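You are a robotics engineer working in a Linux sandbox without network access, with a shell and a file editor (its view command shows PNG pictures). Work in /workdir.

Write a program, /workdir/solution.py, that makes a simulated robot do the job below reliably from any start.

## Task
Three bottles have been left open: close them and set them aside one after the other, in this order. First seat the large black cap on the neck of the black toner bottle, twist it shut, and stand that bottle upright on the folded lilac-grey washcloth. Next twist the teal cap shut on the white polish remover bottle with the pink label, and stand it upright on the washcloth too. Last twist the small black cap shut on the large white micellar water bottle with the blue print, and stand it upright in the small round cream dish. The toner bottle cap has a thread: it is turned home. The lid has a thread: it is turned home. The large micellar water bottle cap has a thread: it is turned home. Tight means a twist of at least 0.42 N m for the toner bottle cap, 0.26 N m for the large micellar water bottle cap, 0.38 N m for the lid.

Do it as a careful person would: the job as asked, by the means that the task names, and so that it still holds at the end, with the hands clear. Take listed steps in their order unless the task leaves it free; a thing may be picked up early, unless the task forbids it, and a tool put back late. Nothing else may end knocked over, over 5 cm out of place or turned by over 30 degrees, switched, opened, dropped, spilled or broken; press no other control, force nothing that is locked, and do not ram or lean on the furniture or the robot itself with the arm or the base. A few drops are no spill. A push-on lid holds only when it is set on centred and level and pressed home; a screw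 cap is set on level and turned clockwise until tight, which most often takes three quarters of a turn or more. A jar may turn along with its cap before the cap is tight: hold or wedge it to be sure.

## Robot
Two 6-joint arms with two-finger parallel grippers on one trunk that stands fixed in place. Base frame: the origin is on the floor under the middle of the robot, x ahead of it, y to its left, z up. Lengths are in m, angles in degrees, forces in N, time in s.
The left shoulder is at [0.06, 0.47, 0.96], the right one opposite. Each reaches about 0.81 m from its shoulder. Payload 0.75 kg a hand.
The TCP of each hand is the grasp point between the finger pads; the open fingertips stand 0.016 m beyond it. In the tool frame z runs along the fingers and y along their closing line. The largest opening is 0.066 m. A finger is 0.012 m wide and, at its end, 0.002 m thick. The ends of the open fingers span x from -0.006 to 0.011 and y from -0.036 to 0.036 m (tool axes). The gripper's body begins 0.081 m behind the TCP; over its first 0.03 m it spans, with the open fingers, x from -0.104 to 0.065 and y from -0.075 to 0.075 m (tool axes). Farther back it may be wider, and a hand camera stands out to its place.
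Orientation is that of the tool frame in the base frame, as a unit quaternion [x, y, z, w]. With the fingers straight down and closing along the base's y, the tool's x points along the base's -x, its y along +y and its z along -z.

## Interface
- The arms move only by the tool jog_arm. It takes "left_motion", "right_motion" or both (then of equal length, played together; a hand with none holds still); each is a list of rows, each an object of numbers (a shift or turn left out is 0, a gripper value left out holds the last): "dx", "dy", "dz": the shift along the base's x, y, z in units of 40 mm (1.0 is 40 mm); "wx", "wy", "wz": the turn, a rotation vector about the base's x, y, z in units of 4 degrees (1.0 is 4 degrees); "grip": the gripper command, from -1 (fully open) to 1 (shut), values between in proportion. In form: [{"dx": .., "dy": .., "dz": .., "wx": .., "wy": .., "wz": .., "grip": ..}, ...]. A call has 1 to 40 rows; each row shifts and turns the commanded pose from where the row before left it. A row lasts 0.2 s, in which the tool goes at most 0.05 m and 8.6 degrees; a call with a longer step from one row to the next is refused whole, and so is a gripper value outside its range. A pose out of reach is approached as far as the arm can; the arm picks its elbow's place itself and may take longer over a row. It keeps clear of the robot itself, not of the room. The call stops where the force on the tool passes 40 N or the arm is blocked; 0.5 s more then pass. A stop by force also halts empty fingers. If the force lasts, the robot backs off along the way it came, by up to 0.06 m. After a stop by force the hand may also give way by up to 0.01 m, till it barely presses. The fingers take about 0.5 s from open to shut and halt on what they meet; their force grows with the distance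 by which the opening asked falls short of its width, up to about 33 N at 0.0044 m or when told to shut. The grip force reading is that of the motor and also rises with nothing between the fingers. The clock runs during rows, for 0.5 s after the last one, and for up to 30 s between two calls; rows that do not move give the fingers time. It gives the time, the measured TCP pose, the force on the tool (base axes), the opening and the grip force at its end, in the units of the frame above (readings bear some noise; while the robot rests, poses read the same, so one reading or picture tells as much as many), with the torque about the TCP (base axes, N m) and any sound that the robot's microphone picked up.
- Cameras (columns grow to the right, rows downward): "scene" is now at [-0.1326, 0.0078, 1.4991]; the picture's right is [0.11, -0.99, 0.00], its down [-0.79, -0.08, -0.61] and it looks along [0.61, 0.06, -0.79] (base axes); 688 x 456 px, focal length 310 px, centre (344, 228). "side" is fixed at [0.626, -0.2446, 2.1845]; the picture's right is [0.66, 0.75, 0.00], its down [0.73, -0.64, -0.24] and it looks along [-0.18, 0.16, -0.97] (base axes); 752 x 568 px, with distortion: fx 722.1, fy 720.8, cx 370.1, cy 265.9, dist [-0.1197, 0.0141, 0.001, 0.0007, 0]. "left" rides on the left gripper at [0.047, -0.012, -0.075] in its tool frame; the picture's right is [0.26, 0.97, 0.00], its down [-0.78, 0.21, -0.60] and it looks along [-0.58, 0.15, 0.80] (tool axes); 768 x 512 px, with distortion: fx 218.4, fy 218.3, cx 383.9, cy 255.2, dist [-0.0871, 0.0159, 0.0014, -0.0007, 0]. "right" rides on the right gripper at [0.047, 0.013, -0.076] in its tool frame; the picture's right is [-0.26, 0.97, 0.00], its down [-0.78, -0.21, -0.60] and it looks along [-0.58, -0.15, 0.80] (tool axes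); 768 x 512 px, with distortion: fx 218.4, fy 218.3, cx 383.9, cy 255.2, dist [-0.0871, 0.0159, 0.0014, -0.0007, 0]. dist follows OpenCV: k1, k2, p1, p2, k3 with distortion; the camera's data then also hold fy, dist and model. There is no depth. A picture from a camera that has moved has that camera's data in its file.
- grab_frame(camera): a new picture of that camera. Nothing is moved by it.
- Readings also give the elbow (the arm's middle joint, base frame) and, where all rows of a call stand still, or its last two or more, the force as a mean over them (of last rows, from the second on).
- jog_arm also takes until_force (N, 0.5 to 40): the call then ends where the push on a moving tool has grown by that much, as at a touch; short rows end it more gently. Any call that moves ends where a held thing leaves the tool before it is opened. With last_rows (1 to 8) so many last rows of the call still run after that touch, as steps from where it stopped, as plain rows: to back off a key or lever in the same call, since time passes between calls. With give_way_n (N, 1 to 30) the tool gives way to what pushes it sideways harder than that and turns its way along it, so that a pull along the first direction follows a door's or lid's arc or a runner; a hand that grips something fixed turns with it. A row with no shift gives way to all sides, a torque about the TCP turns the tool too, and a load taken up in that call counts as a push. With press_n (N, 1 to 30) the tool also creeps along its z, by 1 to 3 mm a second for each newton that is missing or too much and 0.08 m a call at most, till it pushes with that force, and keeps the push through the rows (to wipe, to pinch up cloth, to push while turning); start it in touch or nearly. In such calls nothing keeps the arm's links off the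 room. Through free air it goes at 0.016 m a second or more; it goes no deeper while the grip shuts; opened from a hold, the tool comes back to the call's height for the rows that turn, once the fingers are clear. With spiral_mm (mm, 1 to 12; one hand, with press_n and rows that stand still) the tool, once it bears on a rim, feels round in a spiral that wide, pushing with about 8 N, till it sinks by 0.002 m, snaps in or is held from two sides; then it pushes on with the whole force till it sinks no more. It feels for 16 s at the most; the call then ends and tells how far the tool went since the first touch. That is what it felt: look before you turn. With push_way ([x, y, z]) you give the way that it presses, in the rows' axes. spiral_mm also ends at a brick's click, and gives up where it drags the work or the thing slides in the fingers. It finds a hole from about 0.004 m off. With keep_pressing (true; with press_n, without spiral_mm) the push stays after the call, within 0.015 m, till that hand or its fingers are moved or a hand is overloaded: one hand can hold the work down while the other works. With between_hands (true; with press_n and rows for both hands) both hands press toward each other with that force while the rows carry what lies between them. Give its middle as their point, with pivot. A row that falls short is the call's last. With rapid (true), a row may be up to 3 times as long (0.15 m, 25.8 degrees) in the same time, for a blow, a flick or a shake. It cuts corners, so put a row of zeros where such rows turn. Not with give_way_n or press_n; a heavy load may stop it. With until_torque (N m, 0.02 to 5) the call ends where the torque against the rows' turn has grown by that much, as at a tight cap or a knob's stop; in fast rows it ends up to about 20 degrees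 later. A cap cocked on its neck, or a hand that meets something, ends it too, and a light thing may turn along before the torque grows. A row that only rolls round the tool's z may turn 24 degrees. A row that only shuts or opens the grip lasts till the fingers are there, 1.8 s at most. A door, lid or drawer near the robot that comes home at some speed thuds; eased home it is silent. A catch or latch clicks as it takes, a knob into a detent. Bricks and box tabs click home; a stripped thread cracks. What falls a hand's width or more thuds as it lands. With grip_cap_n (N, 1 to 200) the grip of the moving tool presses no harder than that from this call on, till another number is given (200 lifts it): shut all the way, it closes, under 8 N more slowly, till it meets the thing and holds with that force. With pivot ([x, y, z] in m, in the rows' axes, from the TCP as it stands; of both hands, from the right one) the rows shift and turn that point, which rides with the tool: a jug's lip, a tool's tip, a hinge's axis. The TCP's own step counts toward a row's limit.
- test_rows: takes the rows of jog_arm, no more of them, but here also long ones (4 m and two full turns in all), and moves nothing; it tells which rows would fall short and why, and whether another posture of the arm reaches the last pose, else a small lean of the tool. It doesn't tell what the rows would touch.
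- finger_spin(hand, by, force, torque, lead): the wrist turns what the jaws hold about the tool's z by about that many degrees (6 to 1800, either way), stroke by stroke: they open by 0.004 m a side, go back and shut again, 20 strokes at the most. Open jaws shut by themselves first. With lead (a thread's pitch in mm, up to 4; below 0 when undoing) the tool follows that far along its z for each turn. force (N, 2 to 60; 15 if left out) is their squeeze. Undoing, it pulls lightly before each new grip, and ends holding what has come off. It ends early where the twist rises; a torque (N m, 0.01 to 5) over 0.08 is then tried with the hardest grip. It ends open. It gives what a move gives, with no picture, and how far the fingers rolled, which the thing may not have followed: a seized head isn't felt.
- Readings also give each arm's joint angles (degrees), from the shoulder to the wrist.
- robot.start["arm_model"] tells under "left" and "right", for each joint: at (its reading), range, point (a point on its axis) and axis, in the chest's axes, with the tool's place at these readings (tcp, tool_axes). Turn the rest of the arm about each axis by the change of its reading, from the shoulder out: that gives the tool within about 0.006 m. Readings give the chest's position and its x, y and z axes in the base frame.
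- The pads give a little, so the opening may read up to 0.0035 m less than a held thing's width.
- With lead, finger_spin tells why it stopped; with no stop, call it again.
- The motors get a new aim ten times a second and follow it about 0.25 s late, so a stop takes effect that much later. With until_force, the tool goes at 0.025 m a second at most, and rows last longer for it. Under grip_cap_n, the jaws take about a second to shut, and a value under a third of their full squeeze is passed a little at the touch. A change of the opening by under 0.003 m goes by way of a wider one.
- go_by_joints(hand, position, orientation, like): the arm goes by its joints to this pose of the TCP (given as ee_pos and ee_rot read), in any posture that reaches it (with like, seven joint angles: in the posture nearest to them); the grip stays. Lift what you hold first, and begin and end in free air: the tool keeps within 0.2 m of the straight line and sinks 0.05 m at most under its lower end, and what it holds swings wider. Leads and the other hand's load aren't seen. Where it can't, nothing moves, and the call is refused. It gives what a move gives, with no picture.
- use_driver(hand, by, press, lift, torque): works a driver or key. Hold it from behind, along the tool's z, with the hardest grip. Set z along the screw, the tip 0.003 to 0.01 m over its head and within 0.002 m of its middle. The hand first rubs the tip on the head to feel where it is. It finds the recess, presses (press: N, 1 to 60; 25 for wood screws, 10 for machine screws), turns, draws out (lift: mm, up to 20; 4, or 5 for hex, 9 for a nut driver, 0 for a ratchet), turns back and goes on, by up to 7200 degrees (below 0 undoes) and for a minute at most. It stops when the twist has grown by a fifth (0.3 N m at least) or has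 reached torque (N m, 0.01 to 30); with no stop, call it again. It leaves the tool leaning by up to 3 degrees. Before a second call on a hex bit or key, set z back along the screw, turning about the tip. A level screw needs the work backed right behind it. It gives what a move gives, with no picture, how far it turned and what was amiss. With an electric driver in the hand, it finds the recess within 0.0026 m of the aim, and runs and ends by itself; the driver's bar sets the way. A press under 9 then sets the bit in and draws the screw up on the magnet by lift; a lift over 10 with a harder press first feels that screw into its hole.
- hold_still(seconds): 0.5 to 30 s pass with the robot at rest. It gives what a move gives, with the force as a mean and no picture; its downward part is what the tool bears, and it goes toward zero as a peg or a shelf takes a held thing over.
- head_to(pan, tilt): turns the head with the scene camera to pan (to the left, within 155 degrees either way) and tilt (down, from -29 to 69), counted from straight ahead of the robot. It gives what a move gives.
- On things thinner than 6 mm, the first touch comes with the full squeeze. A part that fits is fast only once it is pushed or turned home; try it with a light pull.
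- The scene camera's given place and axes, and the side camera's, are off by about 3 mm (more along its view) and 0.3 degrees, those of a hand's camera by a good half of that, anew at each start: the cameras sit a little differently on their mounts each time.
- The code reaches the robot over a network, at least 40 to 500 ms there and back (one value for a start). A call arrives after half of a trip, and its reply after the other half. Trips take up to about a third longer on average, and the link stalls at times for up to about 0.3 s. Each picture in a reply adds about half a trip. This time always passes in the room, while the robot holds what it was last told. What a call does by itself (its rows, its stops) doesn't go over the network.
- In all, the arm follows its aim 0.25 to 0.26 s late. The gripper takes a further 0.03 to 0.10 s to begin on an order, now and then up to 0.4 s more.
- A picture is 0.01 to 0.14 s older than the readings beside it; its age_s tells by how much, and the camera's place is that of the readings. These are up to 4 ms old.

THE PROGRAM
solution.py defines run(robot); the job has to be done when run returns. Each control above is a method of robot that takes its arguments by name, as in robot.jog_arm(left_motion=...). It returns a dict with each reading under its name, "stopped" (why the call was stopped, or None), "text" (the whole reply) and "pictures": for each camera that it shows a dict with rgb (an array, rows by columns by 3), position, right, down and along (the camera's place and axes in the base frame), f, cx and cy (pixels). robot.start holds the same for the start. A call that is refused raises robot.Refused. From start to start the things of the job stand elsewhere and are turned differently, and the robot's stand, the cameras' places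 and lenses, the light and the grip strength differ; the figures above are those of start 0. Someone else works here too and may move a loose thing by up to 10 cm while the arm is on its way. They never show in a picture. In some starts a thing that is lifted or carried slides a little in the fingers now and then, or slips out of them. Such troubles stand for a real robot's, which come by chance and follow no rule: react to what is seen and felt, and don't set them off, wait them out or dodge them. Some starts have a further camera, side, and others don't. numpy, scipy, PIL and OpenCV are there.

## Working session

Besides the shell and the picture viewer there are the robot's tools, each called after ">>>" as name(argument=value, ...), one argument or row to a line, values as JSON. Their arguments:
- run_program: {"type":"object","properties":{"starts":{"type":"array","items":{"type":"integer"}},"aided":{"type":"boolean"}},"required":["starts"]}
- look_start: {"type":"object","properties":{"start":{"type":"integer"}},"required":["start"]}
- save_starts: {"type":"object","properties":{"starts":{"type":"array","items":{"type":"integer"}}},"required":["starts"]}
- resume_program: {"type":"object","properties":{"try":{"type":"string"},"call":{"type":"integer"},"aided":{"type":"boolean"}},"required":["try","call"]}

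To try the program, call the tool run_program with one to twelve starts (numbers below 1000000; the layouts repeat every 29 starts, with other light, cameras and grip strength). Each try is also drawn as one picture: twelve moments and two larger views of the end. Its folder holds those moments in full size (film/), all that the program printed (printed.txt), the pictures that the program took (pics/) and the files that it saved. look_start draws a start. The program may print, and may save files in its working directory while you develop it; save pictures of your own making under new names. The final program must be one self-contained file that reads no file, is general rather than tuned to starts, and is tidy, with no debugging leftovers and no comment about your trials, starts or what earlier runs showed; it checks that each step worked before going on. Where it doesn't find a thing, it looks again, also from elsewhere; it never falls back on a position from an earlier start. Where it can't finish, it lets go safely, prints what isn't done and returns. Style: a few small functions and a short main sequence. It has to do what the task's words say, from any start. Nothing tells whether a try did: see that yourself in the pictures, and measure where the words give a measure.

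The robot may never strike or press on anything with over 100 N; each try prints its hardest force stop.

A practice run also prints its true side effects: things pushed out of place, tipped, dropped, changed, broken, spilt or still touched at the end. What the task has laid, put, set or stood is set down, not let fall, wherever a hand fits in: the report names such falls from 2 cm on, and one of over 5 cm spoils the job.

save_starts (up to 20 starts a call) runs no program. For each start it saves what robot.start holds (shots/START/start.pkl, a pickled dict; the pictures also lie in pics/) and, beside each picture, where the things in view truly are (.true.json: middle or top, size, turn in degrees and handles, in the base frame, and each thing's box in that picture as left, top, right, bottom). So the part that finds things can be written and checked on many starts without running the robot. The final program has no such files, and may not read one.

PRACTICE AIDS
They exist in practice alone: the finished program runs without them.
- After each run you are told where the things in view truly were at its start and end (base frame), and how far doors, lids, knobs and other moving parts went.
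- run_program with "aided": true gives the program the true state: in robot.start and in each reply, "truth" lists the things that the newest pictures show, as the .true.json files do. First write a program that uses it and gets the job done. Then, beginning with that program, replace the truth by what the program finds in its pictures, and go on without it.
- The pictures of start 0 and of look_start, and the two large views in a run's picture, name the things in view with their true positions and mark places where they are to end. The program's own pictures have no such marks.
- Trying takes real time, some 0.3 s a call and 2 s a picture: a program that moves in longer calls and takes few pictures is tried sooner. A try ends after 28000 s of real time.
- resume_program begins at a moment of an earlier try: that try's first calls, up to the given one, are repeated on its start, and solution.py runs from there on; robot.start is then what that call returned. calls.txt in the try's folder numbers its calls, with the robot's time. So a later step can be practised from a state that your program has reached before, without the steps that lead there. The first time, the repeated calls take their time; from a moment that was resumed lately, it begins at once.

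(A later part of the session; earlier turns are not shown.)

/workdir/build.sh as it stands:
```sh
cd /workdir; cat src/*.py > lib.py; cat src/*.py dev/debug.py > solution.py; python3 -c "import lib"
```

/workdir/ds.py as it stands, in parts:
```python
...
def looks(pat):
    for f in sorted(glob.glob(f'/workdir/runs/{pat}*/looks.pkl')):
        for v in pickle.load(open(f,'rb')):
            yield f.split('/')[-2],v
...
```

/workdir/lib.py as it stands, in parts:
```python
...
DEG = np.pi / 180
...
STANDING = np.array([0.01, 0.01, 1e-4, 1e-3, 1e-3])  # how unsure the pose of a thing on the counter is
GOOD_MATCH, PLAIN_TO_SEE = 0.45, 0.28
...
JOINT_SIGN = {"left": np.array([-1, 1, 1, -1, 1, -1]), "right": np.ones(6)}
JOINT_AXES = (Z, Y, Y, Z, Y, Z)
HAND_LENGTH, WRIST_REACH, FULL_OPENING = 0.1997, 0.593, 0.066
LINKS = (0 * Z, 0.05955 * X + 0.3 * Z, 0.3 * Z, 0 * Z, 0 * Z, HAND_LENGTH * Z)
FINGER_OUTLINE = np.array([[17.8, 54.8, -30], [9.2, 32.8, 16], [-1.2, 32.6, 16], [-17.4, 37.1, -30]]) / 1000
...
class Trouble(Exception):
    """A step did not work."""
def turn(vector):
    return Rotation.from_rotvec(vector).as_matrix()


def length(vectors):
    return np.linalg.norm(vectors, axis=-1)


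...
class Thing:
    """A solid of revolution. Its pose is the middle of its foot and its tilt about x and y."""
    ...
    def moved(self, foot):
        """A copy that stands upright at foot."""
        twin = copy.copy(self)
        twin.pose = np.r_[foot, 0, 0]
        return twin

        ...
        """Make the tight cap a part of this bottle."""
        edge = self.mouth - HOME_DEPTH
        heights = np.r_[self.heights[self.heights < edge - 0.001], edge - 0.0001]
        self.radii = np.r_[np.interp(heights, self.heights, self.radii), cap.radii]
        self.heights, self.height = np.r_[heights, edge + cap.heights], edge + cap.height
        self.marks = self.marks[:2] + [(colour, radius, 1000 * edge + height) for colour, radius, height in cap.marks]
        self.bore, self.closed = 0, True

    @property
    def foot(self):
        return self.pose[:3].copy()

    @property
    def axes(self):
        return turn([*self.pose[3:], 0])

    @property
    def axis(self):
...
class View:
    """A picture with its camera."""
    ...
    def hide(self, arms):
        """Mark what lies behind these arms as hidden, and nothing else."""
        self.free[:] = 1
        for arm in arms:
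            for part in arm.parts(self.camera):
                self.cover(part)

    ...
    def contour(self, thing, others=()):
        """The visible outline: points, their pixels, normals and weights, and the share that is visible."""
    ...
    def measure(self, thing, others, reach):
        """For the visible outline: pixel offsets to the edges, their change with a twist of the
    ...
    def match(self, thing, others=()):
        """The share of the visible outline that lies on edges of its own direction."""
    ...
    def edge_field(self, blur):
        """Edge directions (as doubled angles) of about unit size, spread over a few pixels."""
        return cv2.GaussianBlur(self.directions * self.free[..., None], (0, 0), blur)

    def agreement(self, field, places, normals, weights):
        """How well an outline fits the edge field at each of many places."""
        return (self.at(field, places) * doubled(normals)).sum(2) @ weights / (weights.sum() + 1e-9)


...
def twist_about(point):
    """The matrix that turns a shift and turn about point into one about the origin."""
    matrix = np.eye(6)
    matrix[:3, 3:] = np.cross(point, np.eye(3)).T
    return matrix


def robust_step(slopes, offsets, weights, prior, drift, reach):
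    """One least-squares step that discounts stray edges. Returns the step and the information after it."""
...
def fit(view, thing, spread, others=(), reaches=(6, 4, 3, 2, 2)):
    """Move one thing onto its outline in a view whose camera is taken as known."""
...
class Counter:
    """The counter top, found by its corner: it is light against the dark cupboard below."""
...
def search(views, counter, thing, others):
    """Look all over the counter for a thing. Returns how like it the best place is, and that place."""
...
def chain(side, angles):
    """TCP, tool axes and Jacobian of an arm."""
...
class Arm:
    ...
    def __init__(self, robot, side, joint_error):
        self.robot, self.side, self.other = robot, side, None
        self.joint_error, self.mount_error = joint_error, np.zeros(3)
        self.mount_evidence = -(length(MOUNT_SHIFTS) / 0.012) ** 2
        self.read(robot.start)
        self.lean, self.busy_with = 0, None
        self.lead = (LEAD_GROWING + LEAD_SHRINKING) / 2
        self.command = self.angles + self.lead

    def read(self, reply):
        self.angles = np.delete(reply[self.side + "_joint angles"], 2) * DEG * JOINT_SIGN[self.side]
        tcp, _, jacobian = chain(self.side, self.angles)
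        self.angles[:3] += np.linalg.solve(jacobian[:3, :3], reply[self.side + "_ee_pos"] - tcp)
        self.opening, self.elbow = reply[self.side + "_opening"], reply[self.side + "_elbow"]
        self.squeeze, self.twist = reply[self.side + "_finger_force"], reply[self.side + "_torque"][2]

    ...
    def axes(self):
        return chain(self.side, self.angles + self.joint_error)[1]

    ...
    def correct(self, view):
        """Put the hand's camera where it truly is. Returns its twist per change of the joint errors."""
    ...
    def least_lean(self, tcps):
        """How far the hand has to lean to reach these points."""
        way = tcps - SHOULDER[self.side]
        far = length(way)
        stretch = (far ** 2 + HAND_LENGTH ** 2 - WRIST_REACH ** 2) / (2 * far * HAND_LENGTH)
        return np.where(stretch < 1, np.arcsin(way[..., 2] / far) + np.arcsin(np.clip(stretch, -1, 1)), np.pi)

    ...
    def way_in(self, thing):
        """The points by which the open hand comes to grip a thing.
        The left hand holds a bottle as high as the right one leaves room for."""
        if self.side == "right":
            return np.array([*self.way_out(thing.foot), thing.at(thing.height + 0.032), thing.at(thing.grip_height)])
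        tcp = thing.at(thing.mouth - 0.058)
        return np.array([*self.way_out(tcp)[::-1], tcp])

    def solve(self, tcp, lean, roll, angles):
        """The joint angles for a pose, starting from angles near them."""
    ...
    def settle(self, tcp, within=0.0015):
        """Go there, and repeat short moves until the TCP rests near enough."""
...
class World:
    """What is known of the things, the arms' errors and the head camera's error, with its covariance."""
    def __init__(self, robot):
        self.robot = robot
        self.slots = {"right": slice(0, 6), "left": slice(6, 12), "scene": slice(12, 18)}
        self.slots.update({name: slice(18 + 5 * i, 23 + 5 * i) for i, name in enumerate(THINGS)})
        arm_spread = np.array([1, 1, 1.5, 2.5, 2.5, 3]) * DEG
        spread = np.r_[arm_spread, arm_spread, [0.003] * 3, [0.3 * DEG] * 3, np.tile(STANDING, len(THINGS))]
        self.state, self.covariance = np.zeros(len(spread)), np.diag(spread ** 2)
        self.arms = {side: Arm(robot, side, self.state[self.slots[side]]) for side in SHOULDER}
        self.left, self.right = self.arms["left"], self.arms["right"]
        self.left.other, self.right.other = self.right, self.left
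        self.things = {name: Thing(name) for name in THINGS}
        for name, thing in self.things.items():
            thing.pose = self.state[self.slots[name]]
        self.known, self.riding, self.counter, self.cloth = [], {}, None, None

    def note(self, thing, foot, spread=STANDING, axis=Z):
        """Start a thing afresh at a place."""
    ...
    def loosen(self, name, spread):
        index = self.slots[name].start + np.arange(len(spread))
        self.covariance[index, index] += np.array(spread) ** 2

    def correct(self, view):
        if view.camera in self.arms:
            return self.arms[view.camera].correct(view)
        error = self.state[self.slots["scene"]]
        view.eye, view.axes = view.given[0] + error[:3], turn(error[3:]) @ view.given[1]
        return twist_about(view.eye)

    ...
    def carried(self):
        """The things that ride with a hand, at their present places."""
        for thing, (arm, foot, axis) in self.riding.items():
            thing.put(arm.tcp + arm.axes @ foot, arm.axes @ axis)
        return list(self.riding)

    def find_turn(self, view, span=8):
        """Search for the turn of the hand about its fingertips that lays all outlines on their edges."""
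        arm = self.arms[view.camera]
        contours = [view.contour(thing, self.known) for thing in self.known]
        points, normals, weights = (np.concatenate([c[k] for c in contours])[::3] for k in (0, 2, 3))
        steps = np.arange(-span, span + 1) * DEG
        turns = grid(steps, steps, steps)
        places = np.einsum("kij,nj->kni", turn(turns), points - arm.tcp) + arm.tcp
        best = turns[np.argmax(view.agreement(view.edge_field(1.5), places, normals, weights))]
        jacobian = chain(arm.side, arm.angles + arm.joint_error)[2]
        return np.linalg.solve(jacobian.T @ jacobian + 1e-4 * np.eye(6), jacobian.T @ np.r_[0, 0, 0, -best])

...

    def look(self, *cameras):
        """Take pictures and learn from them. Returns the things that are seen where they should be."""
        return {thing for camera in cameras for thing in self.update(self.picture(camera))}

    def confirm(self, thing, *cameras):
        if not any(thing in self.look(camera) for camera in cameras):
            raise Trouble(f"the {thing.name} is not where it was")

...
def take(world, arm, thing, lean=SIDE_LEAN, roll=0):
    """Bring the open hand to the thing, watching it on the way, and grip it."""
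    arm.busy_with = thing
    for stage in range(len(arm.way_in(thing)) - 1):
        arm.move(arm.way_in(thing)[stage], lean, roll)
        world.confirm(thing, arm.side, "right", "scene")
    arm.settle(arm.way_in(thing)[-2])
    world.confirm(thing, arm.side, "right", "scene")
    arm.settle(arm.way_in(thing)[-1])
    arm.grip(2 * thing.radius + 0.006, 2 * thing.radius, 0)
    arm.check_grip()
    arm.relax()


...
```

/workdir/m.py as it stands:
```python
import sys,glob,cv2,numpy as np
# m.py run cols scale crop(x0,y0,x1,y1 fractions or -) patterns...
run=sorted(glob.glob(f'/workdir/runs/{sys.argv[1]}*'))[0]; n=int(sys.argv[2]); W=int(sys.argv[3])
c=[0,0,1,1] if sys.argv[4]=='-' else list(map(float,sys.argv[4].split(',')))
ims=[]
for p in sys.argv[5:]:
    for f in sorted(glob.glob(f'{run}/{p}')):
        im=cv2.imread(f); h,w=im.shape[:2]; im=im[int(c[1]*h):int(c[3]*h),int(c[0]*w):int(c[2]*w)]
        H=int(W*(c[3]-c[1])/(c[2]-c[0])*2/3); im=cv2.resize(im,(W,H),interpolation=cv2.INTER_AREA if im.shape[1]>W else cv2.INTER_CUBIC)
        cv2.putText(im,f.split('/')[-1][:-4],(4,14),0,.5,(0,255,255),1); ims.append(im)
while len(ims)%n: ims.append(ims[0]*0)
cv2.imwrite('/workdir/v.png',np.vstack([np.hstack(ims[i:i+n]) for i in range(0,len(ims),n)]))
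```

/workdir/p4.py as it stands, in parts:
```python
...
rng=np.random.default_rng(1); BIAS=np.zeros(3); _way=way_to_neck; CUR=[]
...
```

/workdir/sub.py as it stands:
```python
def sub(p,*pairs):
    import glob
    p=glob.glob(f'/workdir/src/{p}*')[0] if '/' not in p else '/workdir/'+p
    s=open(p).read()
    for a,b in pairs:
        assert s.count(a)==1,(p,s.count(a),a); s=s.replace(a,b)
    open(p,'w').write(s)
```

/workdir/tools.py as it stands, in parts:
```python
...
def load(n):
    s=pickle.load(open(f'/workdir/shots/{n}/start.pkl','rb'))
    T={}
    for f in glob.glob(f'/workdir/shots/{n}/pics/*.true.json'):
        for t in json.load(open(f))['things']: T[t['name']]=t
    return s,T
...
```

```bash
cd /workdir && python3 - <<'E'
from sub import sub
sub('10',("HAND_LENGTH, WRIST_REACH, FULL_OPENING = 0.1997, 0.593, 0.066","HAND_LENGTH, FULL_OPENING = 0.1997, 0.066\nWRIST_REACH = (0.87, 1.07), (0.588, 0.565)  # at these heights of the TCP; an arm that is stretched further moves badly"))
sub('40',("""        far = length(way)
        stretch = (far ** 2 + HAND_LENGTH ** 2 - WRIST_REACH ** 2)""","""        far, reach = length(way), np.interp(tcps[..., 2], *WRIST_REACH)
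        stretch = (far ** 2 + HAND_LENGTH ** 2 - reach ** 2)"""),
("self.lean, self.busy_with = 0, None","self.lean, self.busy_with, self.located = 0, None, False"),
('''    @property
    def tcp(self):''','''    def first_covariance(self):
        """The joints may be some degrees off, but in such a way that the fingertips start near their reading."""
        shifts = chain(self.side, self.angles)[2][:3] / 0.008
        return np.linalg.inv(np.diag(JOINT_SPREAD ** -2) + shifts.T @ shifts)

    @property
    def tcp(self):'''))
sub('10',("JOINT_AXES = (Z, Y, Y, Z, Y, Z)\n","JOINT_AXES = (Z, Y, Y, Z, Y, Z)\nJOINT_SPREAD = np.array([2, 1, 1.5, 3.5, 3, 3]) * DEG\n"))
s=open('src/50_world.py').read()
a=s.index('    def find_turn'); b=s.index('    def look(')
s=s[:a]+'''    def guess_error(self, view):
        """Search for the joint errors that lay all outlines on their edges, by scattering ever finer round the best."""
        contours = [view.contour(thing, self.known) for thing in self.known]
        points, normals, weights = (np.concatenate([contour[k] for contour in contours])[::3] for k in (0, 2, 3))
        slot, motion = self.slots[view.camera], twist_about(-view.eye) @ self.correct(view)
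        best = np.zeros((1, 6))
        for count, scale, blur in ((20000, 1.3, 3), (6000, 0.25, 2), (3000, 0.1, 1.5), (2000, 0.04, 1)):
            errors = self.random.choice(best, count)
            errors += scale * self.random.multivariate_normal(np.zeros(6), self.covariance[slot, slot], count)
            twists = errors @ motion.T
            places = (points - view.eye - twists[:, None, :3]) @ turn(twists[:, 3:]) + view.eye
            best = errors[np.argsort(view.agreement(view.edge_field(blur), places, normals, weights))[-count // 100:]]
        return best[-1]

    def adjust(self, view, things, start, covariance):
        """Fit the camera and the things to a picture together, held by a prior. Returns the covariance after it."""
        others, prior = self.known + self.carried(), np.linalg.inv(covariance)
        for reach in (8, 6, 4, 3, 2, 2) if view.camera in self.arms else (3, 2, 2):
            motion, blocks = self.correct(view), []
            for thing in things:
                offsets, slopes, clarity, weights = view.measure(thing, others, reach)
                rows = np.zeros((len(offsets), len(start)))
                rows[:, self.slots[view.camera]] = -slopes @ motion
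                rows[:, self.slots[thing.name]] = slopes @ twist_about(thing.foot)[:, :5]
                blocks.append((rows, offsets, weights * clarity))
            step, information = robust_step(*map(np.concatenate, zip(*blocks)), prior, self.state - start, reach)
            self.state += step
        self.correct(view)
        return np.linalg.inv(information)

    def update(self, view):
        """Learn from the things that fit a picture, and return them. To locate a hand, most have to fit."""
        arm = self.arms.get(view.camera)
        if arm:
            self.loosen(view.camera, np.array([0.06, 0.06, 0.08, 0.15, 0.15, 0.15]) * DEG)
        for thing in self.known:
            self.loosen(thing.name, [0.0003] * 2)
        others, before, guess, least = self.known + self.carried(), self.state.copy(), 0, 1
        used = [thing for thing in self.known if view.contour(thing, others)[4] > 0.2]
        if used and arm and not arm.located:
            guess, least = self.guess_error(view), max(2, len(used) // 2 + 1)
        self.matches = {}
        while len(used) >= least:
            self.state[self.slots[view.camera]] += guess
            covariance = self.adjust(view, used, before, self.covariance)
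            matches = [view.match(thing, others) for thing in used]
            self.matches.update(zip(used, matches))
            if min(matches) > GOOD_MATCH:
                self.covariance = covariance
                if arm:
                    arm.located = True
                return set(used)
            del used[np.argmin(matches)]
            self.state[:] = before
        self.correct(view)
        return set()

'''+s[b:]
open('src/50_world.py','w').write(s)
sub('50',("""        arm_spread = np.array([1, 1, 1.5, 2.5, 2.5, 3]) * DEG
        spread = np.r_[arm_spread, arm_spread, [0.003]""","""        spread = np.r_[np.zeros(12), [0.003]"""),
("        self.robot = robot\n","        self.robot, self.random = robot, np.random.default_rng(0)\n"),
("        self.things = {name: Thing","        for side, arm in self.arms.items():\n            self.covariance[self.slots[side], self.slots[side]] = arm.first_covariance()\n        self.things = {name: Thing"))
sub('70',("""        world.confirm(thing, arm.side, "right", "scene")
    arm.settle(arm.way_in(thing)[-2])""","""        world.confirm(thing, arm.side, "right", "scene")
        if not arm.located:
            raise Trouble(f"the {arm.side} hand's camera does not tell where that hand is")
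    arm.settle(arm.way_in(thing)[-2])"""))
E
sh build.sh; for f in runs/02[67]*/log.txt; do grep -m1 'LOOK right' $f | sed 's/  */ /g; s/\[ /[/g; s/0\././g' | cut -c1-150; done
cat > e4.py <<'E'
# lock-on test on recorded first views: e4.py camera trials
import sys,glob,pickle,time,numpy as np,cv2
from lib import *
np.set_printoptions(precision=1,suppress=True,linewidth=200)
cam=sys.argv[1]; N=int(sys.argv[2]); rng=np.random.default_rng(1)
class R: pass
def ik(side,tcp,axes,q):
    for _ in range(50):
        p,A,J=chain(side,q); st=np.linalg.solve(J,np.r_[tcp-p,Rotation.from_matrix(axes@A.T).as_rotvec()]); q=q+st*min(1,.3/abs(st).max())
    return q
for d in sorted(glob.glob('runs/'+(sys.argv[3] if len(sys.argv)>3 else '02[67]')+'*')):
    try: V=pickle.load(open(d+'/first.pkl','rb'))
    except FileNotFoundError:
        A=pickle.load(open(d+'/looks.pkl','rb')); V={c:[v for v in A if v['cam']==c][0] for c in('left','right')}; pickle.dump(V,open(d+'/first.pkl','wb'))
    v=V[cam]; r=R(); r.start=pickle.load(open(f"shots/{int(d.split('start')[1])%29}/start.pkl",'rb')); M=pickle.load(open(d+'/moves.pkl','rb')); out=[]
    Q={s:ik(s,*v['tcp'][s][:2],[m for m in M if m[1]==s and m[0]<v['n']][-1][5]) for s in v['tcp']}; eye,axes=v['eye'],v['axes']
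    for i in range(N+1):
        w=World(r); w.random=rng; a=w.arms[cam]; sl=w.slots[cam]
        e=rng.multivariate_normal(np.zeros(6),w.covariance[sl,sl])*1.2*(i>0)
        for s,x in w.arms.items(): x.angles=Q[s].copy(); x.opening=v['tcp'][s][2]
        p,A,_=chain(cam,Q[cam]); a.angles=Q[cam]-e; p2,A2,_=chain(cam,a.angles); C=A2@A.T; ax=C@axes
        view=View(dict(rgb=cv2.imdecode(v['img'],1),position=p2+C@(eye-p),right=ax[:,0],down=ax[:,1],along=ax[:,2],f=v['focal'][0],fy=v['focal'][1],cx=v['centre'][0]+.5,cy=v['centre'][1]+.5,dist=v['dist']),cam)
        for k in v['known']: w.note(w.things[k['name']],k['pose'][:3]+rng.normal(0,.002 if cam=='right' else .0005,3)*[1,1,0],STANDING*([1]*5 if cam=='right' else [.1,.1,1,1,1]))
        view.hide([a]); t0=time.time(); u=w.update(view)
        if i==0: out.append(f'{a.joint_error/DEG} {len(u)}/{len(w.matches)} {time.time()-t0:.1f}s |'); Q[cam]=a.angles+a.joint_error; eye,axes=view.eye,view.axes
        else: out.append(f'{len(u)}:{length(a.tcp-p)*1e3:.0f}')
    print(d[5:],*out,flush=True)
E
python3 e4.py left 8 > l.txt & python3 e4.py right 8 > r.txt; wait; cat l.txt r.txt
```

```text
#10 LOOK right shift [1.7 -5.8 -1. ] [-1.2 .3 4.9] ton=.83 dis=.94 tea=.84 lar=.90 sma=.89 [-.5 .1 -.1 -.3 1.1 -5.5] [.5 . .5]
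#10 LOOK right shift [-1.3 -6.5 1.6] [-.9 1.5 -2.9] ton=.71 dis=.96 tea=.79 lar=.84 sma=.93 [-.7 . -.3 .7 2. 2.4] [3.5 . -2. ]
#10 LOOK right shift [-3.4 13.1 2. ] [3.1 -.3 .7] ton=.78 dis=.87 tea=.83 lar=.92 sma=.96 [.6 -.2 . 1.9 -2.3 .2] [2. . -1.]
#10 LOOK right shift [-1.5 -4.4 2.2] [. 1.3 -4.2] ton=.71 dis=.92 tea=.83 lar=.86 sma=.87 [-.6 -.1 -.2 .9 1.3 4. ] [1.5 .5 -.5]
#10 LOOK right shift [3.4 5.4 2.3] [1.6 -1.2 1.3] ton=.73 dis=.85 tea=.88 lar=.85 sma=.95 [.1 -. -.4 -. -1.6 -1.3] [4.5 -1.5 -2. ]
#10 LOOK right shift [-3.3 2.2 1. ] [-.5 -.8 .6] ton=.72 dis=.84 tea=.82 lar=.86 sma=.98 [.8 -.1 -. -1. . -.1] [1. 2.5 . ]
#10 LOOK right shift [2.9 3.7 1. ] [.2 -1.7 .6] ton=.65 dis=.94 tea=.84 lar=.50 sma=.94 [.4 .1 -.1 -1.1 -1.3 -.6] [-3. -2. .]
#10 LOOK right shift [7.7 .8 -2.5] [-2. -3.8 .6] ton=.67 dis=.88 tea=.87 lar=.89 sma=.93 [1.1 .4 -.1 -4.2 -1.4 -.1] [3.5 1.5 -5. ]
#10 LOOK right shift [-6. 11.4 3.2] [2.9 .8 .1] ton=.79 dis=.90 tea=.83 lar=.87 sma=.91 [.4 . -.6 2.4 -1.3 1. ] [2. -1. -1.]
#10 LOOK right shift [-.3 -2.5 .6] [-. .6 -.9] ton=.58 dis=.93 tea=.93 lar=.90 sma=.97 [-.2 -.1 . .2 .5 .7] [1.5 . . ]
#10 LOOK right shift [7. -6.8 -2.1] [-.8 .2 -4.9] ton=.42 dis=.98 tea=.88 lar=.83 sma=.94 [-.7 .2 -. -.8 .6 3.9] [1.5 -.5 -1.5]
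#10 LOOK right shift [-.7 .4 -1.9] [-2.2 -2.2 -.3] ton=.73 dis=.92 tea=.85 lar=.90 sma=.96 [1.3 .4 -.3 -3.3 .4 .5] [1. 1. 1.]
#10 LOOK right shift [1.2 -3.4 2.4] [-.7 -.6 -.3] ton=.76 dis=.94 tea=.86 lar=.82 sma=.96 [. -.3 -. -.9 .4 -. ] [2. -.5 -.5]
#10 LOOK right shift [3.6 -9. 3.5] [-.2 1.6 -2.5] ton=.72 dis=.93 tea=.88 lar=.92 sma=1.00 [-1.3 -.3 -.3 1.1 1.6 1.7] [2. 1.5 -1.5]
#10 LOOK right shift [-3.1 2.1 2.4] [1.1 1. 3.3] ton=.75 dis=.95 tea=.83 lar=.85 sma=.95 [-.2 -. -.4 1.7 .3 -2.9] [2. 1.5 .5]
#10 LOOK right shift [-4. 5.9 6.3] [3. .7 1.1] ton=.75 dis=.93 tea=.87 lar=.82 sma=.95 [-.2 -.9 .2 2.4 -1.3 -.8] [.5 -3.5 .5]
#10 LOOK right shift [4.4 -2.3 2.6] [-.2 -1.3 .1] ton=.74 dis=.92 tea=.89 lar=.83 sma=.94 [-.1 -.3 -. -1.2 -.4 -.6] [2. -.5 -2. ]
#10 LOOK right shift [-.5 -.6 2.3] [-1.1 -1.5 1.5] ton=.65 dis=.84 tea=.87 lar=.90 sma=.91 [.7 -.4 .3 -2. -.2 -1.5] [-2.5 .5 -.5]
026_start0 [ 0.  -0.2  0.2  0.1  0.1 -0.1] 6/6 3.0s | 6:1 5:2 6:2 6:1 6:2 6:2 6:2 5:1
026_start10 [-0.1 -0.1  0.1 -0.2  0.   0. ] 6/6 2.3s | 6:3 6:1 6:1 6:1 6:1 6:1 6:1 6:1
026_start11 [ 0.  -0.1  0.2  0.1 -0.1 -0. ] 5/5 2.5s | 4:0 5:1 5:3 5:1 4:3 4:4 5:1 4:1
026_start12 [-0.2  0.   0.2 -0.3 -0.2  0.3] 6/6 2.7s | 6:2 6:1 6:0 6:1 6:1 6:1 6:1 6:1
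026_start7 [ 0.4 -0.4 -0.2  0.5  0.8 -1. ] 6/6 1.8s | 6:2 5:2 6:3 6:3 5:1 6:1 6:1 6:3
026_start9 [-0.1 -0.   0.  -0.1  0.1  0.1] 6/6 1.4s | 5:2 6:1 6:2 5:2 5:2 6:2 6:2 5:1
027_start13 [-0.  -0.  -0.1 -0.1  0.1  0. ] 6/6 2.1s | 6:2 6:3 6:1 6:1 6:1 6:2 6:2 6:1
027_start14 [ 3.1 -0.  -0.2 -4.7  0.4 -1.4] 4/6 2.3s | 3:2 3:1 2:2 3:3 4:2 3:3 3:3 4:1
027_start15 [-0.2 -0.1  0.3 -0.4 -0.3  0.6] 6/6 2.2s | 6:1 6:3 6:1 6:2 6:1 6:1 6:2 6:0
027_start16 [-0.1 -0.1  0.1 -0.1 -0.1 -0. ] 6/6 3.0s | 6:2 6:3 6:5 6:2 6:3 6:2 6:2 6:1
027_start17 [ 0.1 -0.1  0.1  0.3 -0.1 -0.1] 6/6 2.9s | 6:1 5:1 6:0 6:1 6:1 5:2 5:1 5:1
027_start18 [-0.4  0.1  0.1 -0.6 -0.2  1. ] 6/6 2.5s | 6:0 6:0 6:1 6:1 6:1 6:1 6:1 6:1
027_start19 [-0.1 -0.3  0.4 -0.1 -0.3  0.1] 6/6 3.1s | 6:1 6:2 6:1 6:2 5:3 6:0 6:2 6:1
027_start20 [-1.7 -0.7  1.5  5.  -2.1 -0.6] 6/6 3.4s | 6:2 6:1 6:1 6:2 6:1 6:1 6:2 5:1
027_start21 [-0.1 -0.2  0.1 -0.1  0.1 -0. ] 6/6 3.2s | 6:1 6:1 6:2 6:2 6:2 6:1 6:1 6:1
027_start22 [ 1.7 -0.6  1.4 -2.8  0.  -3.6] 5/6 2.9s | 5:1 6:2 6:2 6:2 5:2 6:3 6:3 6:2
027_start23 [-0.  -0.1  0.2 -0.1 -0.1  0. ] 6/6 2.8s | 6:2 6:1 6:1 6:2 6:1 6:3 6:1 6:1
027_start24 [-0.1  0.2 -0.2 -0.2 -0.1  0.1] 6/6 2.2s | 6:3 6:3 6:1 6:1 6:1 6:1 5:5 6:2
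026_start0 [-0.1 -0.  -0.1  0.2  0.2  0. ] 5/5 3.2s | 5:3 5:2 5:3 5:1 5:4 5:7 5:2 5:3
026_start10 [ 0.1 -0.  -0.1  0.1  0.3  0.3] 5/5 2.6s | 5:9 5:2 5:5 5:1 5:3 5:1 5:2 5:2
026_start11 [ 0.1 -0.1  0.1  0.  -0.1 -0.3] 5/5 2.4s | 5:3 5:1 5:2 5:4 5:3 5:2 5:2 5:3
026_start12 [-0.   0.  -0.1  0.1  0.3 -0.1] 5/5 2.0s | 5:4 5:1 5:4 5:8 5:3 5:1 5:1 5:1
026_start7 [ 0.2  0.1  0.  -0.3  0.1  0.4] 5/5 1.9s | 5:2 5:2 5:2 5:3 5:1 5:3 5:2 5:1
026_start9 [ 0.3 -0.  -0.1 -0.3  0.2 -0.1] 5/5 2.2s | 5:1 5:3 5:2 5:3 5:2 5:5 5:2 5:2
027_start13 [ 0.5  0.   0.  -0.5  0.  -0.5] 4/4 1.1s | 4:4 5:10 4:2 5:5 4:7 3:2 3:10 3:3
027_start14 [ 0.2  0.  -0.1 -0.4  0.2 -0. ] 5/5 2.4s | 5:4 4:6 5:4 5:1 5:3 5:4 5:6 5:3
027_start15 [-0.2  0.  -0.1  0.1  0.2 -0. ] 5/5 1.6s | 5:1 5:1 5:3 5:4 5:1 5:2 5:5 5:6
027_start16 [-0.2 -0.   0.   0.2 -0.1  0.1] 5/5 1.7s | 5:5 4:11 5:3 4:6 5:4 4:3 3:4 4:3
027_start17 [-0.   0.  -0.4 -0.   1.1 -0.3] 5/5 2.1s | 5:2 5:2 5:2 5:3 5:2 4:6 5:1 4:8
027_start18 [ 0.6  0.  -0.1 -0.8  0.4 -0.2] 5/5 3.4s | 5:5 5:3 5:5 5:4 5:2 5:1 5:2 5:1
027_start19 [ 0.1 -0.   0.  -0.1 -0.   0.1] 5/5 2.2s | 5:2 5:3 5:1 3:11 4:6 5:3 4:2 5:2
027_start20 [-0.2  0.1 -0.1  0.2  0.2  0.4] 5/5 3.5s | 5:6 5:2 5:3 5:2 5:3 5:2 5:3 5:1
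027_start21 [-0.3 -0.  -0.1  0.3  0.2  0.4] 5/5 2.6s | 5:1 5:1 5:2 5:1 5:2 5:2 5:6 5:2
027_start22 [-0.  -0.1  0.2  0.1 -0.3 -0.5] 5/5 2.3s | 5:4 5:2 5:1 5:2 5:3 5:3 5:5 5:3
027_start23 [ 0.2  0.   0.  -0.1 -0.2 -0.6] 5/5 2.7s | 5:5 5:2 5:3 5:1 5:1 5:4 5:3 5:3
027_start24 [ 0.1 -0.1  0.2 -0.2 -0.4 -0. ] 5/5 2.7s | 5:3 5:2 5:3 5:2 5:1 5:3 5:6 5:1/workdir/e4.py:9: RuntimeWarning: divide by zero encountered in scalar divide
  p,A,J=chain(side,q); st=np.linalg.solve(J,np.r_[tcp-p,Rotation.from_matrix(axes@A.T).as_rotvec()]); q=q+st*min(1,.3/abs(st).max())
/workdir/e4.py:9: RuntimeWarning: divide by zero encountered in scalar divide
  p,A,J=chain(side,q); st=np.linalg.solve(J,np.r_[tcp-p,Rotation.from_matrix(axes@A.T).as_rotvec()]); q=q+st*min(1,.3/abs(st).max())
```

```bash
cd /workdir && grep 'SEARCH mic' runs/02[67]*/log.txt | sed 's/runs.//; s/.log.txt: *SEARCH micellar water bottle//; s/  */ /g; s/yaw.*//'; python3 m.py 027_start17 3 640 - 'fit_01[0-9]*' 'fit_020*'
```

```text
026_start0 1 0.218 [ 0.537 -0.3306 0.82 ] err[ 9. -3.6 0. ] 
026_start0 4 0.054 [ 0.535 -0.3328 0.82 ] err[ 7. -5.8 0. ] 
026_start10 1 0.229 [ 0.5047 -0.3495 0.82 ] err[ 1.7 -0.5 0. ] 
026_start10 4 0.183 [ 0.5004 -0.3496 0.82 ] err[-2.6 -0.6 0. ] 
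026_start11 1 0.139 [ 0.513 -0.3062 0.82 ] err[1. 3.8 0. ] 
026_start11 4 0.107 [ 0.5171 -0.3018 0.82 ] err[5.1 8.2 0. ] 
026_start12 1 0.162 [ 0.5477 -0.2975 0.82 ] err[ 3.7 -1.5 0. ] 
026_start12 4 0.144 [ 0.5456 -0.2997 0.82 ] err[ 1.6 -3.7 0. ] 
026_start7 1 0.218 [ 0.485 -0.3397 0.82 ] err[12. -5.7 0. ] 
026_start7 4 0.121 [ 0.4828 -0.3377 0.82 ] err[ 9.8 -3.7 0. ] 
026_start9 1 0.228 [ 0.5128 -0.2868 0.82 ] err[-8.2 5.2 0. ] 
026_start9 4 0.093 [ 0.5192 -0.2887 0.82 ] err[-1.8 3.3 0. ] 
027_start13 1 0.201 [ 0.5987 -0.2634 0.82 ] err[3.7 4.6 0. ] 
027_start13 4 0.084 [ 0.5987 -0.2634 0.82 ] err[3.7 4.6 0. ] 
027_start13 4 0.077 [ 0.6009 -0.2654 0.82 ] err[3.9 2.6 0. ] 
027_start14 1 0.227 [ 0.4794 -0.3284 0.82 ] err[ 5.4 -1.4 0. ] 
027_start14 4 0.174 [ 0.4796 -0.3327 0.82 ] err[ 5.6 -5.7 0. ] 
027_start15 1 0.133 [ 0.4865 -0.2629 0.82 ] err[-3.5 11.1 0. ] 
027_start15 4 0.089 [ 0.493 -0.2648 0.82 ] err[3. 9.2 0. ] 
027_start16 1 0.135 [ 0.5657 -0.2325 0.82 ] err[-0.3 -1.5 0. ] 
027_start16 4 0.099 [ 0.5657 -0.2325 0.82 ] err[-0.3 -1.5 0. ] 
027_start17 1 0.183 [ 0.4833 -0.2033 0.82 ] err[11.3 0.7 0. ] 
027_start17 4 0.106 [ 0.4727 -0.2055 0.82 ] err[ 0.7 -1.5 0. ] 
027_start17 7 0.074 [ 0.4727 -0.2055 0.82 ] err[ 0.7 -1.5 0. ] 
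027_start17 4 0.144 [ 0.4706 -0.2076 0.82 ] err[-1.4 -3.6 0. ] 
027_start18 1 0.162 [ 0.5117 -0.2575 0.82 ] err[2.7 5.5 0. ] 
027_start18 4 0.156 [ 0.5076 -0.2619 0.82 ] err[-1.4 1.1 0. ] 
027_start19 1 0.156 [ 0.572 -0.2074 0.82 ] err[ 2. -6.4 0. ] 
027_start19 4 0.112 [ 0.572 -0.2074 0.82 ] err[ 2. -6.4 0. ] 
027_start20 1 0.221 [ 0.4432 -0.2267 0.82 ] err[ 9.2 -5.7 0. ] 
027_start20 4 0.055 [ 0.4432 -0.2267 0.82 ] err[ 9.2 -5.7 0. ] 
027_start21 1 0.123 [ 0.5399 -0.2883 0.82 ] err[1.9 3.7 0. ] 
027_start21 4 0.134 [ 0.5379 -0.2905 0.82 ] err[-0.1 1.5 0. ] 
027_start22 1 0.173 [ 0.4678 -0.2659 0.82 ] err[ 0.8 -1.9 0. ] 
027_start22 4 0.112 [ 0.4719 -0.2615 0.82 ] err[4.9 2.5 0. ] 
027_start23 1 0.195 [ 0.5185 -0.2886 0.82 ] err[ 5.5 -10.6 0. ] 
027_start23 4 0.143 [ 0.5183 -0.2843 0.82 ] err[ 5.3 -6.3 0. ] 
027_start24 1 0.151 [ 0.5577 -0.3433 0.82 ] err[ 0.7 -8.3 0. ] 
027_start24 4 0.153 [ 0.5598 -0.3411 0.82 ] err[ 2.8 -6.1 0. ] 
```

View /workdir/v.png

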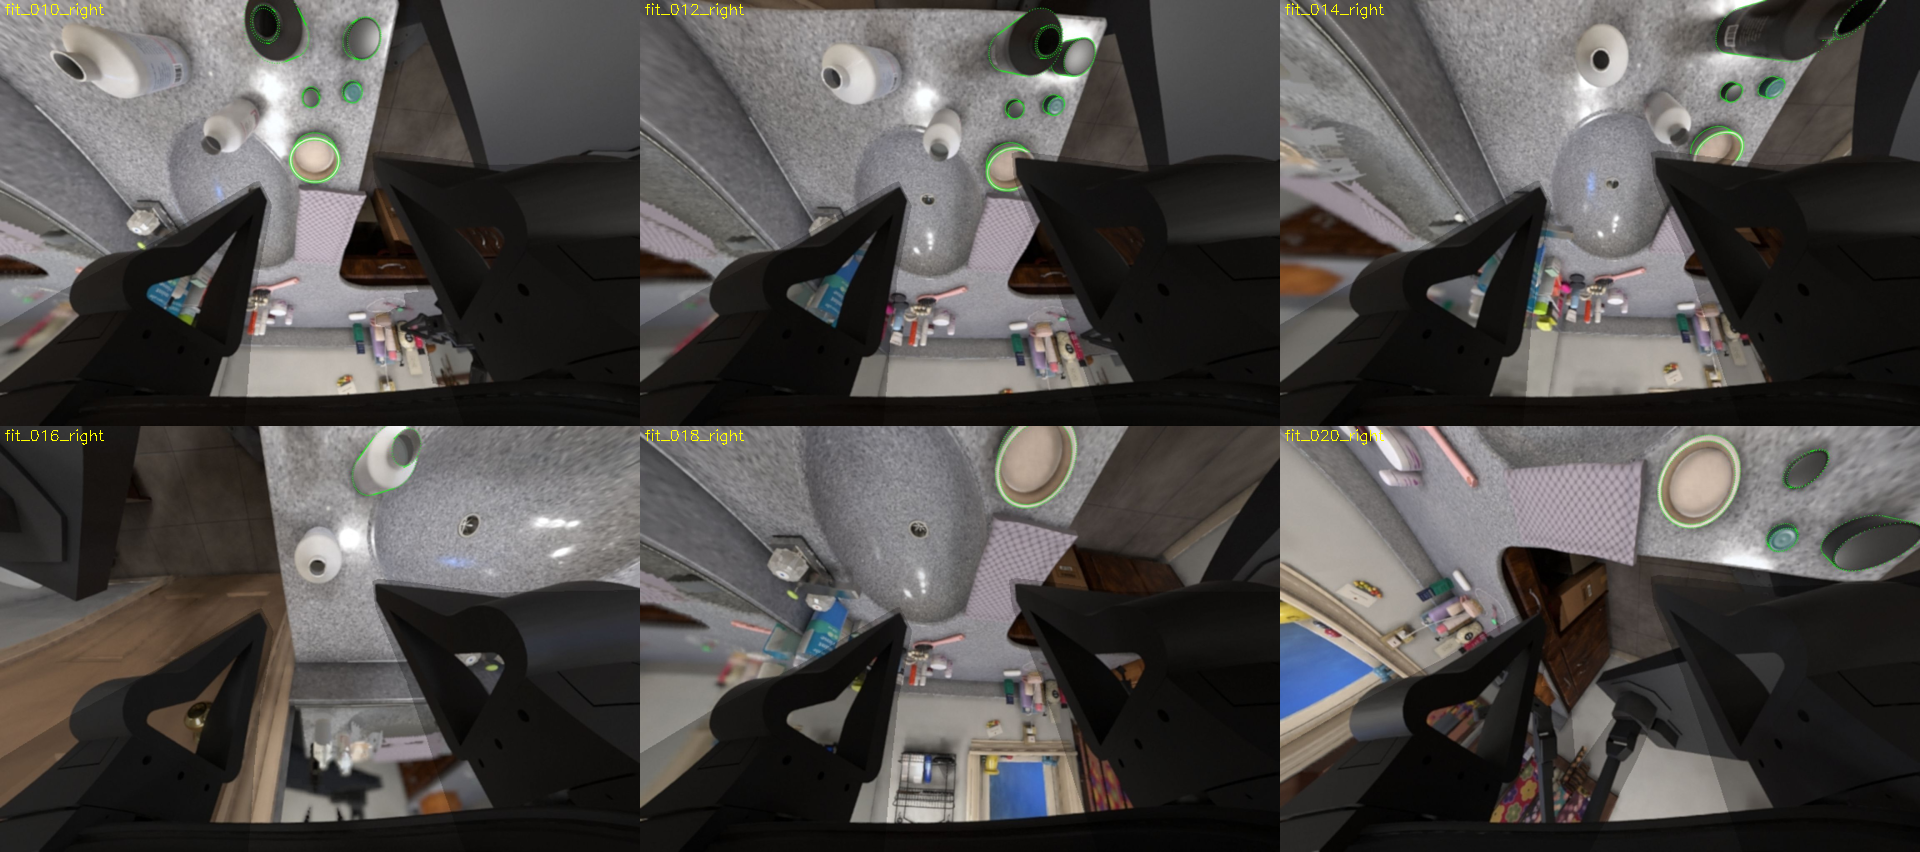

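```bash
cd /workdir && cat > e5.py <<'E'
import sys,glob,pickle,re,numpy as np,cv2
from lib import *
np.set_printoptions(precision=2,suppress=True,linewidth=200)
def load(f):
    vs,c=pickle.load(open(f,'rb')); V=[]
    for v in vs:
        w=View(dict(rgb=v['image'],position=v['eye'],right=v['axes'][:,0],down=v['axes'][:,1],along=v['axes'][:,2],f=v['focal'][0],fy=v['focal'][1],cx=v['centre'][0]+.5,cy=v['centre'][1]+.5,dist=v['dist']),v['camera']); w.free=v['free']; V.append(w)
    C=Counter.__new__(Counter); C.__dict__.update(c); return V,C
if __name__=='__main__':
  for d in sorted(glob.glob('runs/02[67]*')):
    fs=sorted(glob.glob(d+'/views_*'))
    V,C=load(fs[0]); o=[]
    for name in ('micellar water bottle','polish remover bottle'):
        m=re.search(f'SEARCH {name} 4 \\S+ \\[([^\\]]*)\\]',open(d+'/log.txt').read())
        if not m: continue
        foot=np.array(m[1].split(),float)
        for sp in (STANDING,[.004,.004,.002,1.5*DEG,1.5*DEG]):
            t=Thing(name).moved(foot); sizes=np.sqrt([v.contour(t)[3].sum() for v in V])+1e-9
            ms=[fit(v,Thing(name).moved(foot),sp) for v in V]; o+=[name[:3],np.array(ms),round(np.average(ms,weights=sizes),2)]
    print(d[5:],*o)
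E
python3 e5.py | sed 's/0\././g'
```

```text
026_start0 mic [.55 .79 .32 .21] .47 mic [.55 .87 .28 .19] .48 pol [.46 .81 .93 .88] .8 pol [.39 .84 .92 .87] .79
026_start10 mic [.66 .74 .84 .79] .77 mic [.66 .82 .85 .79] .79 pol [.58 .84 .83 .93] .81 pol [.58 .84 .83 .93] .81
026_start11 mic [.51 .79 .7  .61] .67 mic [.41 .8  .69 .61] .66 pol [.59 .86 .85 .81] .8 pol [.59 .88 .84 .79] .79
026_start12 mic [.53 .68 .71 .56] .64 mic [.55 .7  .73 .56] .65 pol [.57 .84 .76 .61] .7 pol [.55 .85 .78 .65] .72
026_start7 mic [.63 .66 .76 .77] .72 mic [.66 .76 .76 .77] .75 pol [.69 .82 .83 .99] .84 pol [.69 .82 .84 .99] .85
026_start9 mic [.63 .59 .79 .82] .72 mic [.63 .58 .78 .82] .71 pol [.51 .86 .81 .97] .81 pol [.52 .86 .81 .98] .81
027_start13 mic [.63 .67 .79 .81] .73 mic [.63 .86 .87 .83] .8 pol [.56 .68 .7  .82] .7 pol [.57 .83 .85 .87] .8
027_start14 mic [.66 .76 .74 .75] .74 mic [.64 .76 .75 .73] .73 pol [.66 .75 .87 .61] .73 pol [.66 .75 .89 .68] .75
027_start15 mic [.55 .87 .79 .91] .79 mic [.43 .87 .8  .91] .77 pol [.63 .82 .79 .67] .74 pol [.63 .86 .76 .66] .74
027_start16 mic [.51 .78 .69 .79] .71 mic [.51 .78 .69 .83] .72 pol [.61 .74 .8  .79] .75 pol [.62 .79 .9  .82] .8
027_start17 mic [.5  .47 .67 .65] .57 mic [.43 .81 .71 .67] .68 pol [.68 .61 .81 .74] .71 pol [.6  .7  .85 .75] .73
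027_start18 mic [.57 .82 .72 .74] .73 mic [.57 .83 .74 .77] .75 pol [.52 .77 .86 .76] .75 pol [.49 .82 .87 .76] .76
027_start19 mic [.59 .55 .58 .6 ] .58 mic [.58 .67 .68 .6 ] .64 pol [.51 .8  .82 .66] .72 pol [.53 .79 .85 .69] .74
027_start20 mic [.68 .54 .25 .23] .4 mic [.69 .64 .22 .22] .41 pol [.48 .8  .85 .76] .74 pol [.4  .8  .86 .78] .74
027_start21 mic [.44 .76 .77 .84] .73 mic [.45 .78 .78 .85] .74 pol [.55 .85 .78 .75] .75 pol [.54 .85 .81 .75] .76
027_start22 mic [.61 .59 .67 .67] .64 mic [.61 .74 .66 .67] .68 pol [.68 .9  .83 .69] .79 pol [.69 .89 .82 .57] .76
027_start23 mic [.63 .7  .74 .81] .73 mic [.6  .79 .77 .81] .76 pol [.5  .83 .88 .73] .76 pol [.49 .85 .88 .74] .77
027_start24 mic [.55 .5  .79 .8 ] .67 mic [.57 .74 .89 .81] .78 pol [.46 .85 .83 .97] .81 pol [.4  .91 .87 .98] .83
```

```bash
cd /workdir && python3 - <<'E'
from e5 import *
rows=[]
for d,foot in (('026_start0',[.535,-.3328,.82]),('027_start20',[.4432,-.2267,.82])):
    V,C=load(sorted(glob.glob(f'runs/{d}/views_*'))[0]); ims=[]
    for v in V[1:]:
        im=np.ascontiguousarray(v.image.astype(np.uint8)[...,::-1]); t=Thing('micellar water bottle').moved(foot)
        for u in v.contour(t)[1]: cv2.circle(im,tuple(u.round().astype(int).tolist()),0,(0,255,0))
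        ims.append(im[:300,:600])
    rows.append(np.hstack(ims))
cv2.imwrite('v.png',np.vstack(rows))
E
for s in 026_start0 027_start20; do grep  'LOOK\|SEARCH mic\|<< survey' runs/$s/log.txt | head -12 | sed 's/  */ /g; s/\[ /[/g; s/0\././g' | cut -c1-150; done
```

```text
 SEARCH micellar water bottle 1 .218 [.537 -.3306 .82 ] err[9. -3.6 . ] yaw 59 tilt 0 z[.82, .954]
#8 LOOK scene shift [-.2 . .5] [. -. .] ton=.78 dis=.74 tea=.71 lar=.96 sma=.88
#10 LOOK right shift [1.7 -5.8 -1. ] [-1.2 .3 4.9] ton=.83 dis=.94 tea=.84 lar=.90 sma=.89 [-.5 .1 -.1 -.3 1.1 -5.5] [.5 . .5]
#12 LOOK right shift [-.4 -. .9] [.2 .1 -.2] ton=.80 dis=.93 tea=.86 lar=.88 sma=.97 [-.5 . -.1 -. 1.2 -5.2] [.5 . .5]
#14 LOOK right shift [.1 -.2 -. ] [.1 .1 -.1] ton=.82 dis=.75 tea=.83 lar=.63 sma=.98 [-.6 .1 -.2 .1 1.2 -5.2] [-.5 . . ]
 SEARCH micellar water bottle 4 .054 [.535 -.3328 .82 ] err[7. -5.8 . ] yaw 59 tilt 0 z[.82, .954]
<< survey #14 
#16 LOOK right shift [-1.1 -2.3 -1.4] [-.2 .1 -.2] ton=.80 dis=.82 tea=.87 lar=.95 sma=.88 mic=.87 pol=.70 [-.6 -.3 .7 .2 .9 -5. ] [-.5 . -.5]
#18 LOOK right shift [.7 -.6 -.1] [-.1 .1 -.1] ton=.88 dis=.84 tea=.98 lar=.79 [-.8 -.3 .7 .1 1.1 -5.1] [-.5 . -.5]
#19 LOOK right shift [. -.1 -. ] [. . .] ton=.87 dis=.82 tea=.98 lar=.77 [-.8 -.3 .7 .2 1.1 -5.1] [-.5 . -.5]
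#25 LOOK right shift [-.6 .9 1. ] [.4 .1 . ] ton=.74 dis=.99 tea=.84 sma=.94 pol=.67 [-.8 -.4 .6 .5 1.1 -5.1] [-.5 . -.5]
#27 LOOK left shift [-7.7 -6.4 -4.8] [1.6 .6 -2.3] ton=.94 dis=.80 tea=.87 sma=.93 mic=.81 pol=.69 [-.4 .1 -.7 2.4 2.2 -.9] [3.5 -1.5 -2. ]
 SEARCH micellar water bottle 1 .221 [.4432 -.2267 .82 ] err[9.2 -5.7 . ] yaw -169 tilt 0 z[.82, .954]
#8 LOOK scene shift [.2 -. -.4] [. . -.] ton=.81 dis=.71 tea=.81 lar=.99 sma=.91
#10 LOOK right shift [3.6 -9. 3.5] [-.2 1.6 -2.5] ton=.72 dis=.93 tea=.88 lar=.92 sma=1.00 [-1.3 -.3 -.3 1.1 1.6 1.7] [2. 1.5 -1.5]
#12 LOOK right shift [-.4 1.4 -.9] [. -.1 -.3] ton=.66 dis=.89 tea=.89 lar=.83 sma=.97 [-1.1 -.1 -.4 1. 1.5 2.1] [2. 2. -2.]
#14 LOOK right shift [-.6 .5 -.4] [-. .1 -.2] ton=.83 dis=.85 tea=.83 lar=.66 sma=.97 [-1. -.1 -.3 1.1 1.5 2.4] [2. 2. -2.]
 SEARCH micellar water bottle 4 .055 [.4432 -.2267 .82 ] err[9.2 -5.7 . ] yaw -169 tilt 0 z[.82, .954]
<< survey #14 
#16 LOOK right shift [-.3 . .3] [-. -. .] ton=.71 dis=.84 tea=.93 lar=.90 sma=.98 mic=.61 pol=.69 [-1. -.1 -.3 1. 1.6 2.4] [2. 2. -2.]
#18 LOOK right shift [-.4 .3 .2] [.1 . . ] ton=.74 tea=.98 lar=.78 sma=.97 [-.9 -.2 -.3 1.1 1.6 2.4] [2. 2. -2.5]
#22 LOOK right shift [.3 -.3 .1] [-. . -.] ton=.75 tea=.96 lar=.83 sma=.97 [-1. -.2 -.3 1.1 1.6 2.4] [1.5 2. -2. ]
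#29 LOOK right shift [-.7 -.5 -.5] [-.1 .2 .1] ton=.67 dis=.98 tea=.88 sma=.96 mic=.82 [-1. -.2 -.2 1.2 1.7 2.3] [1.5 2. -2. ]
#31 LOOK left shift [3.4 -3.3 -1.2] [.3 .3 .3] ton=.35 dis=.38 tea=.17 sma=.17 mic=.07 pol=.51 [.2 .5 -1. -.1 .9 -.2] [-3.5 .5 2.5]
```

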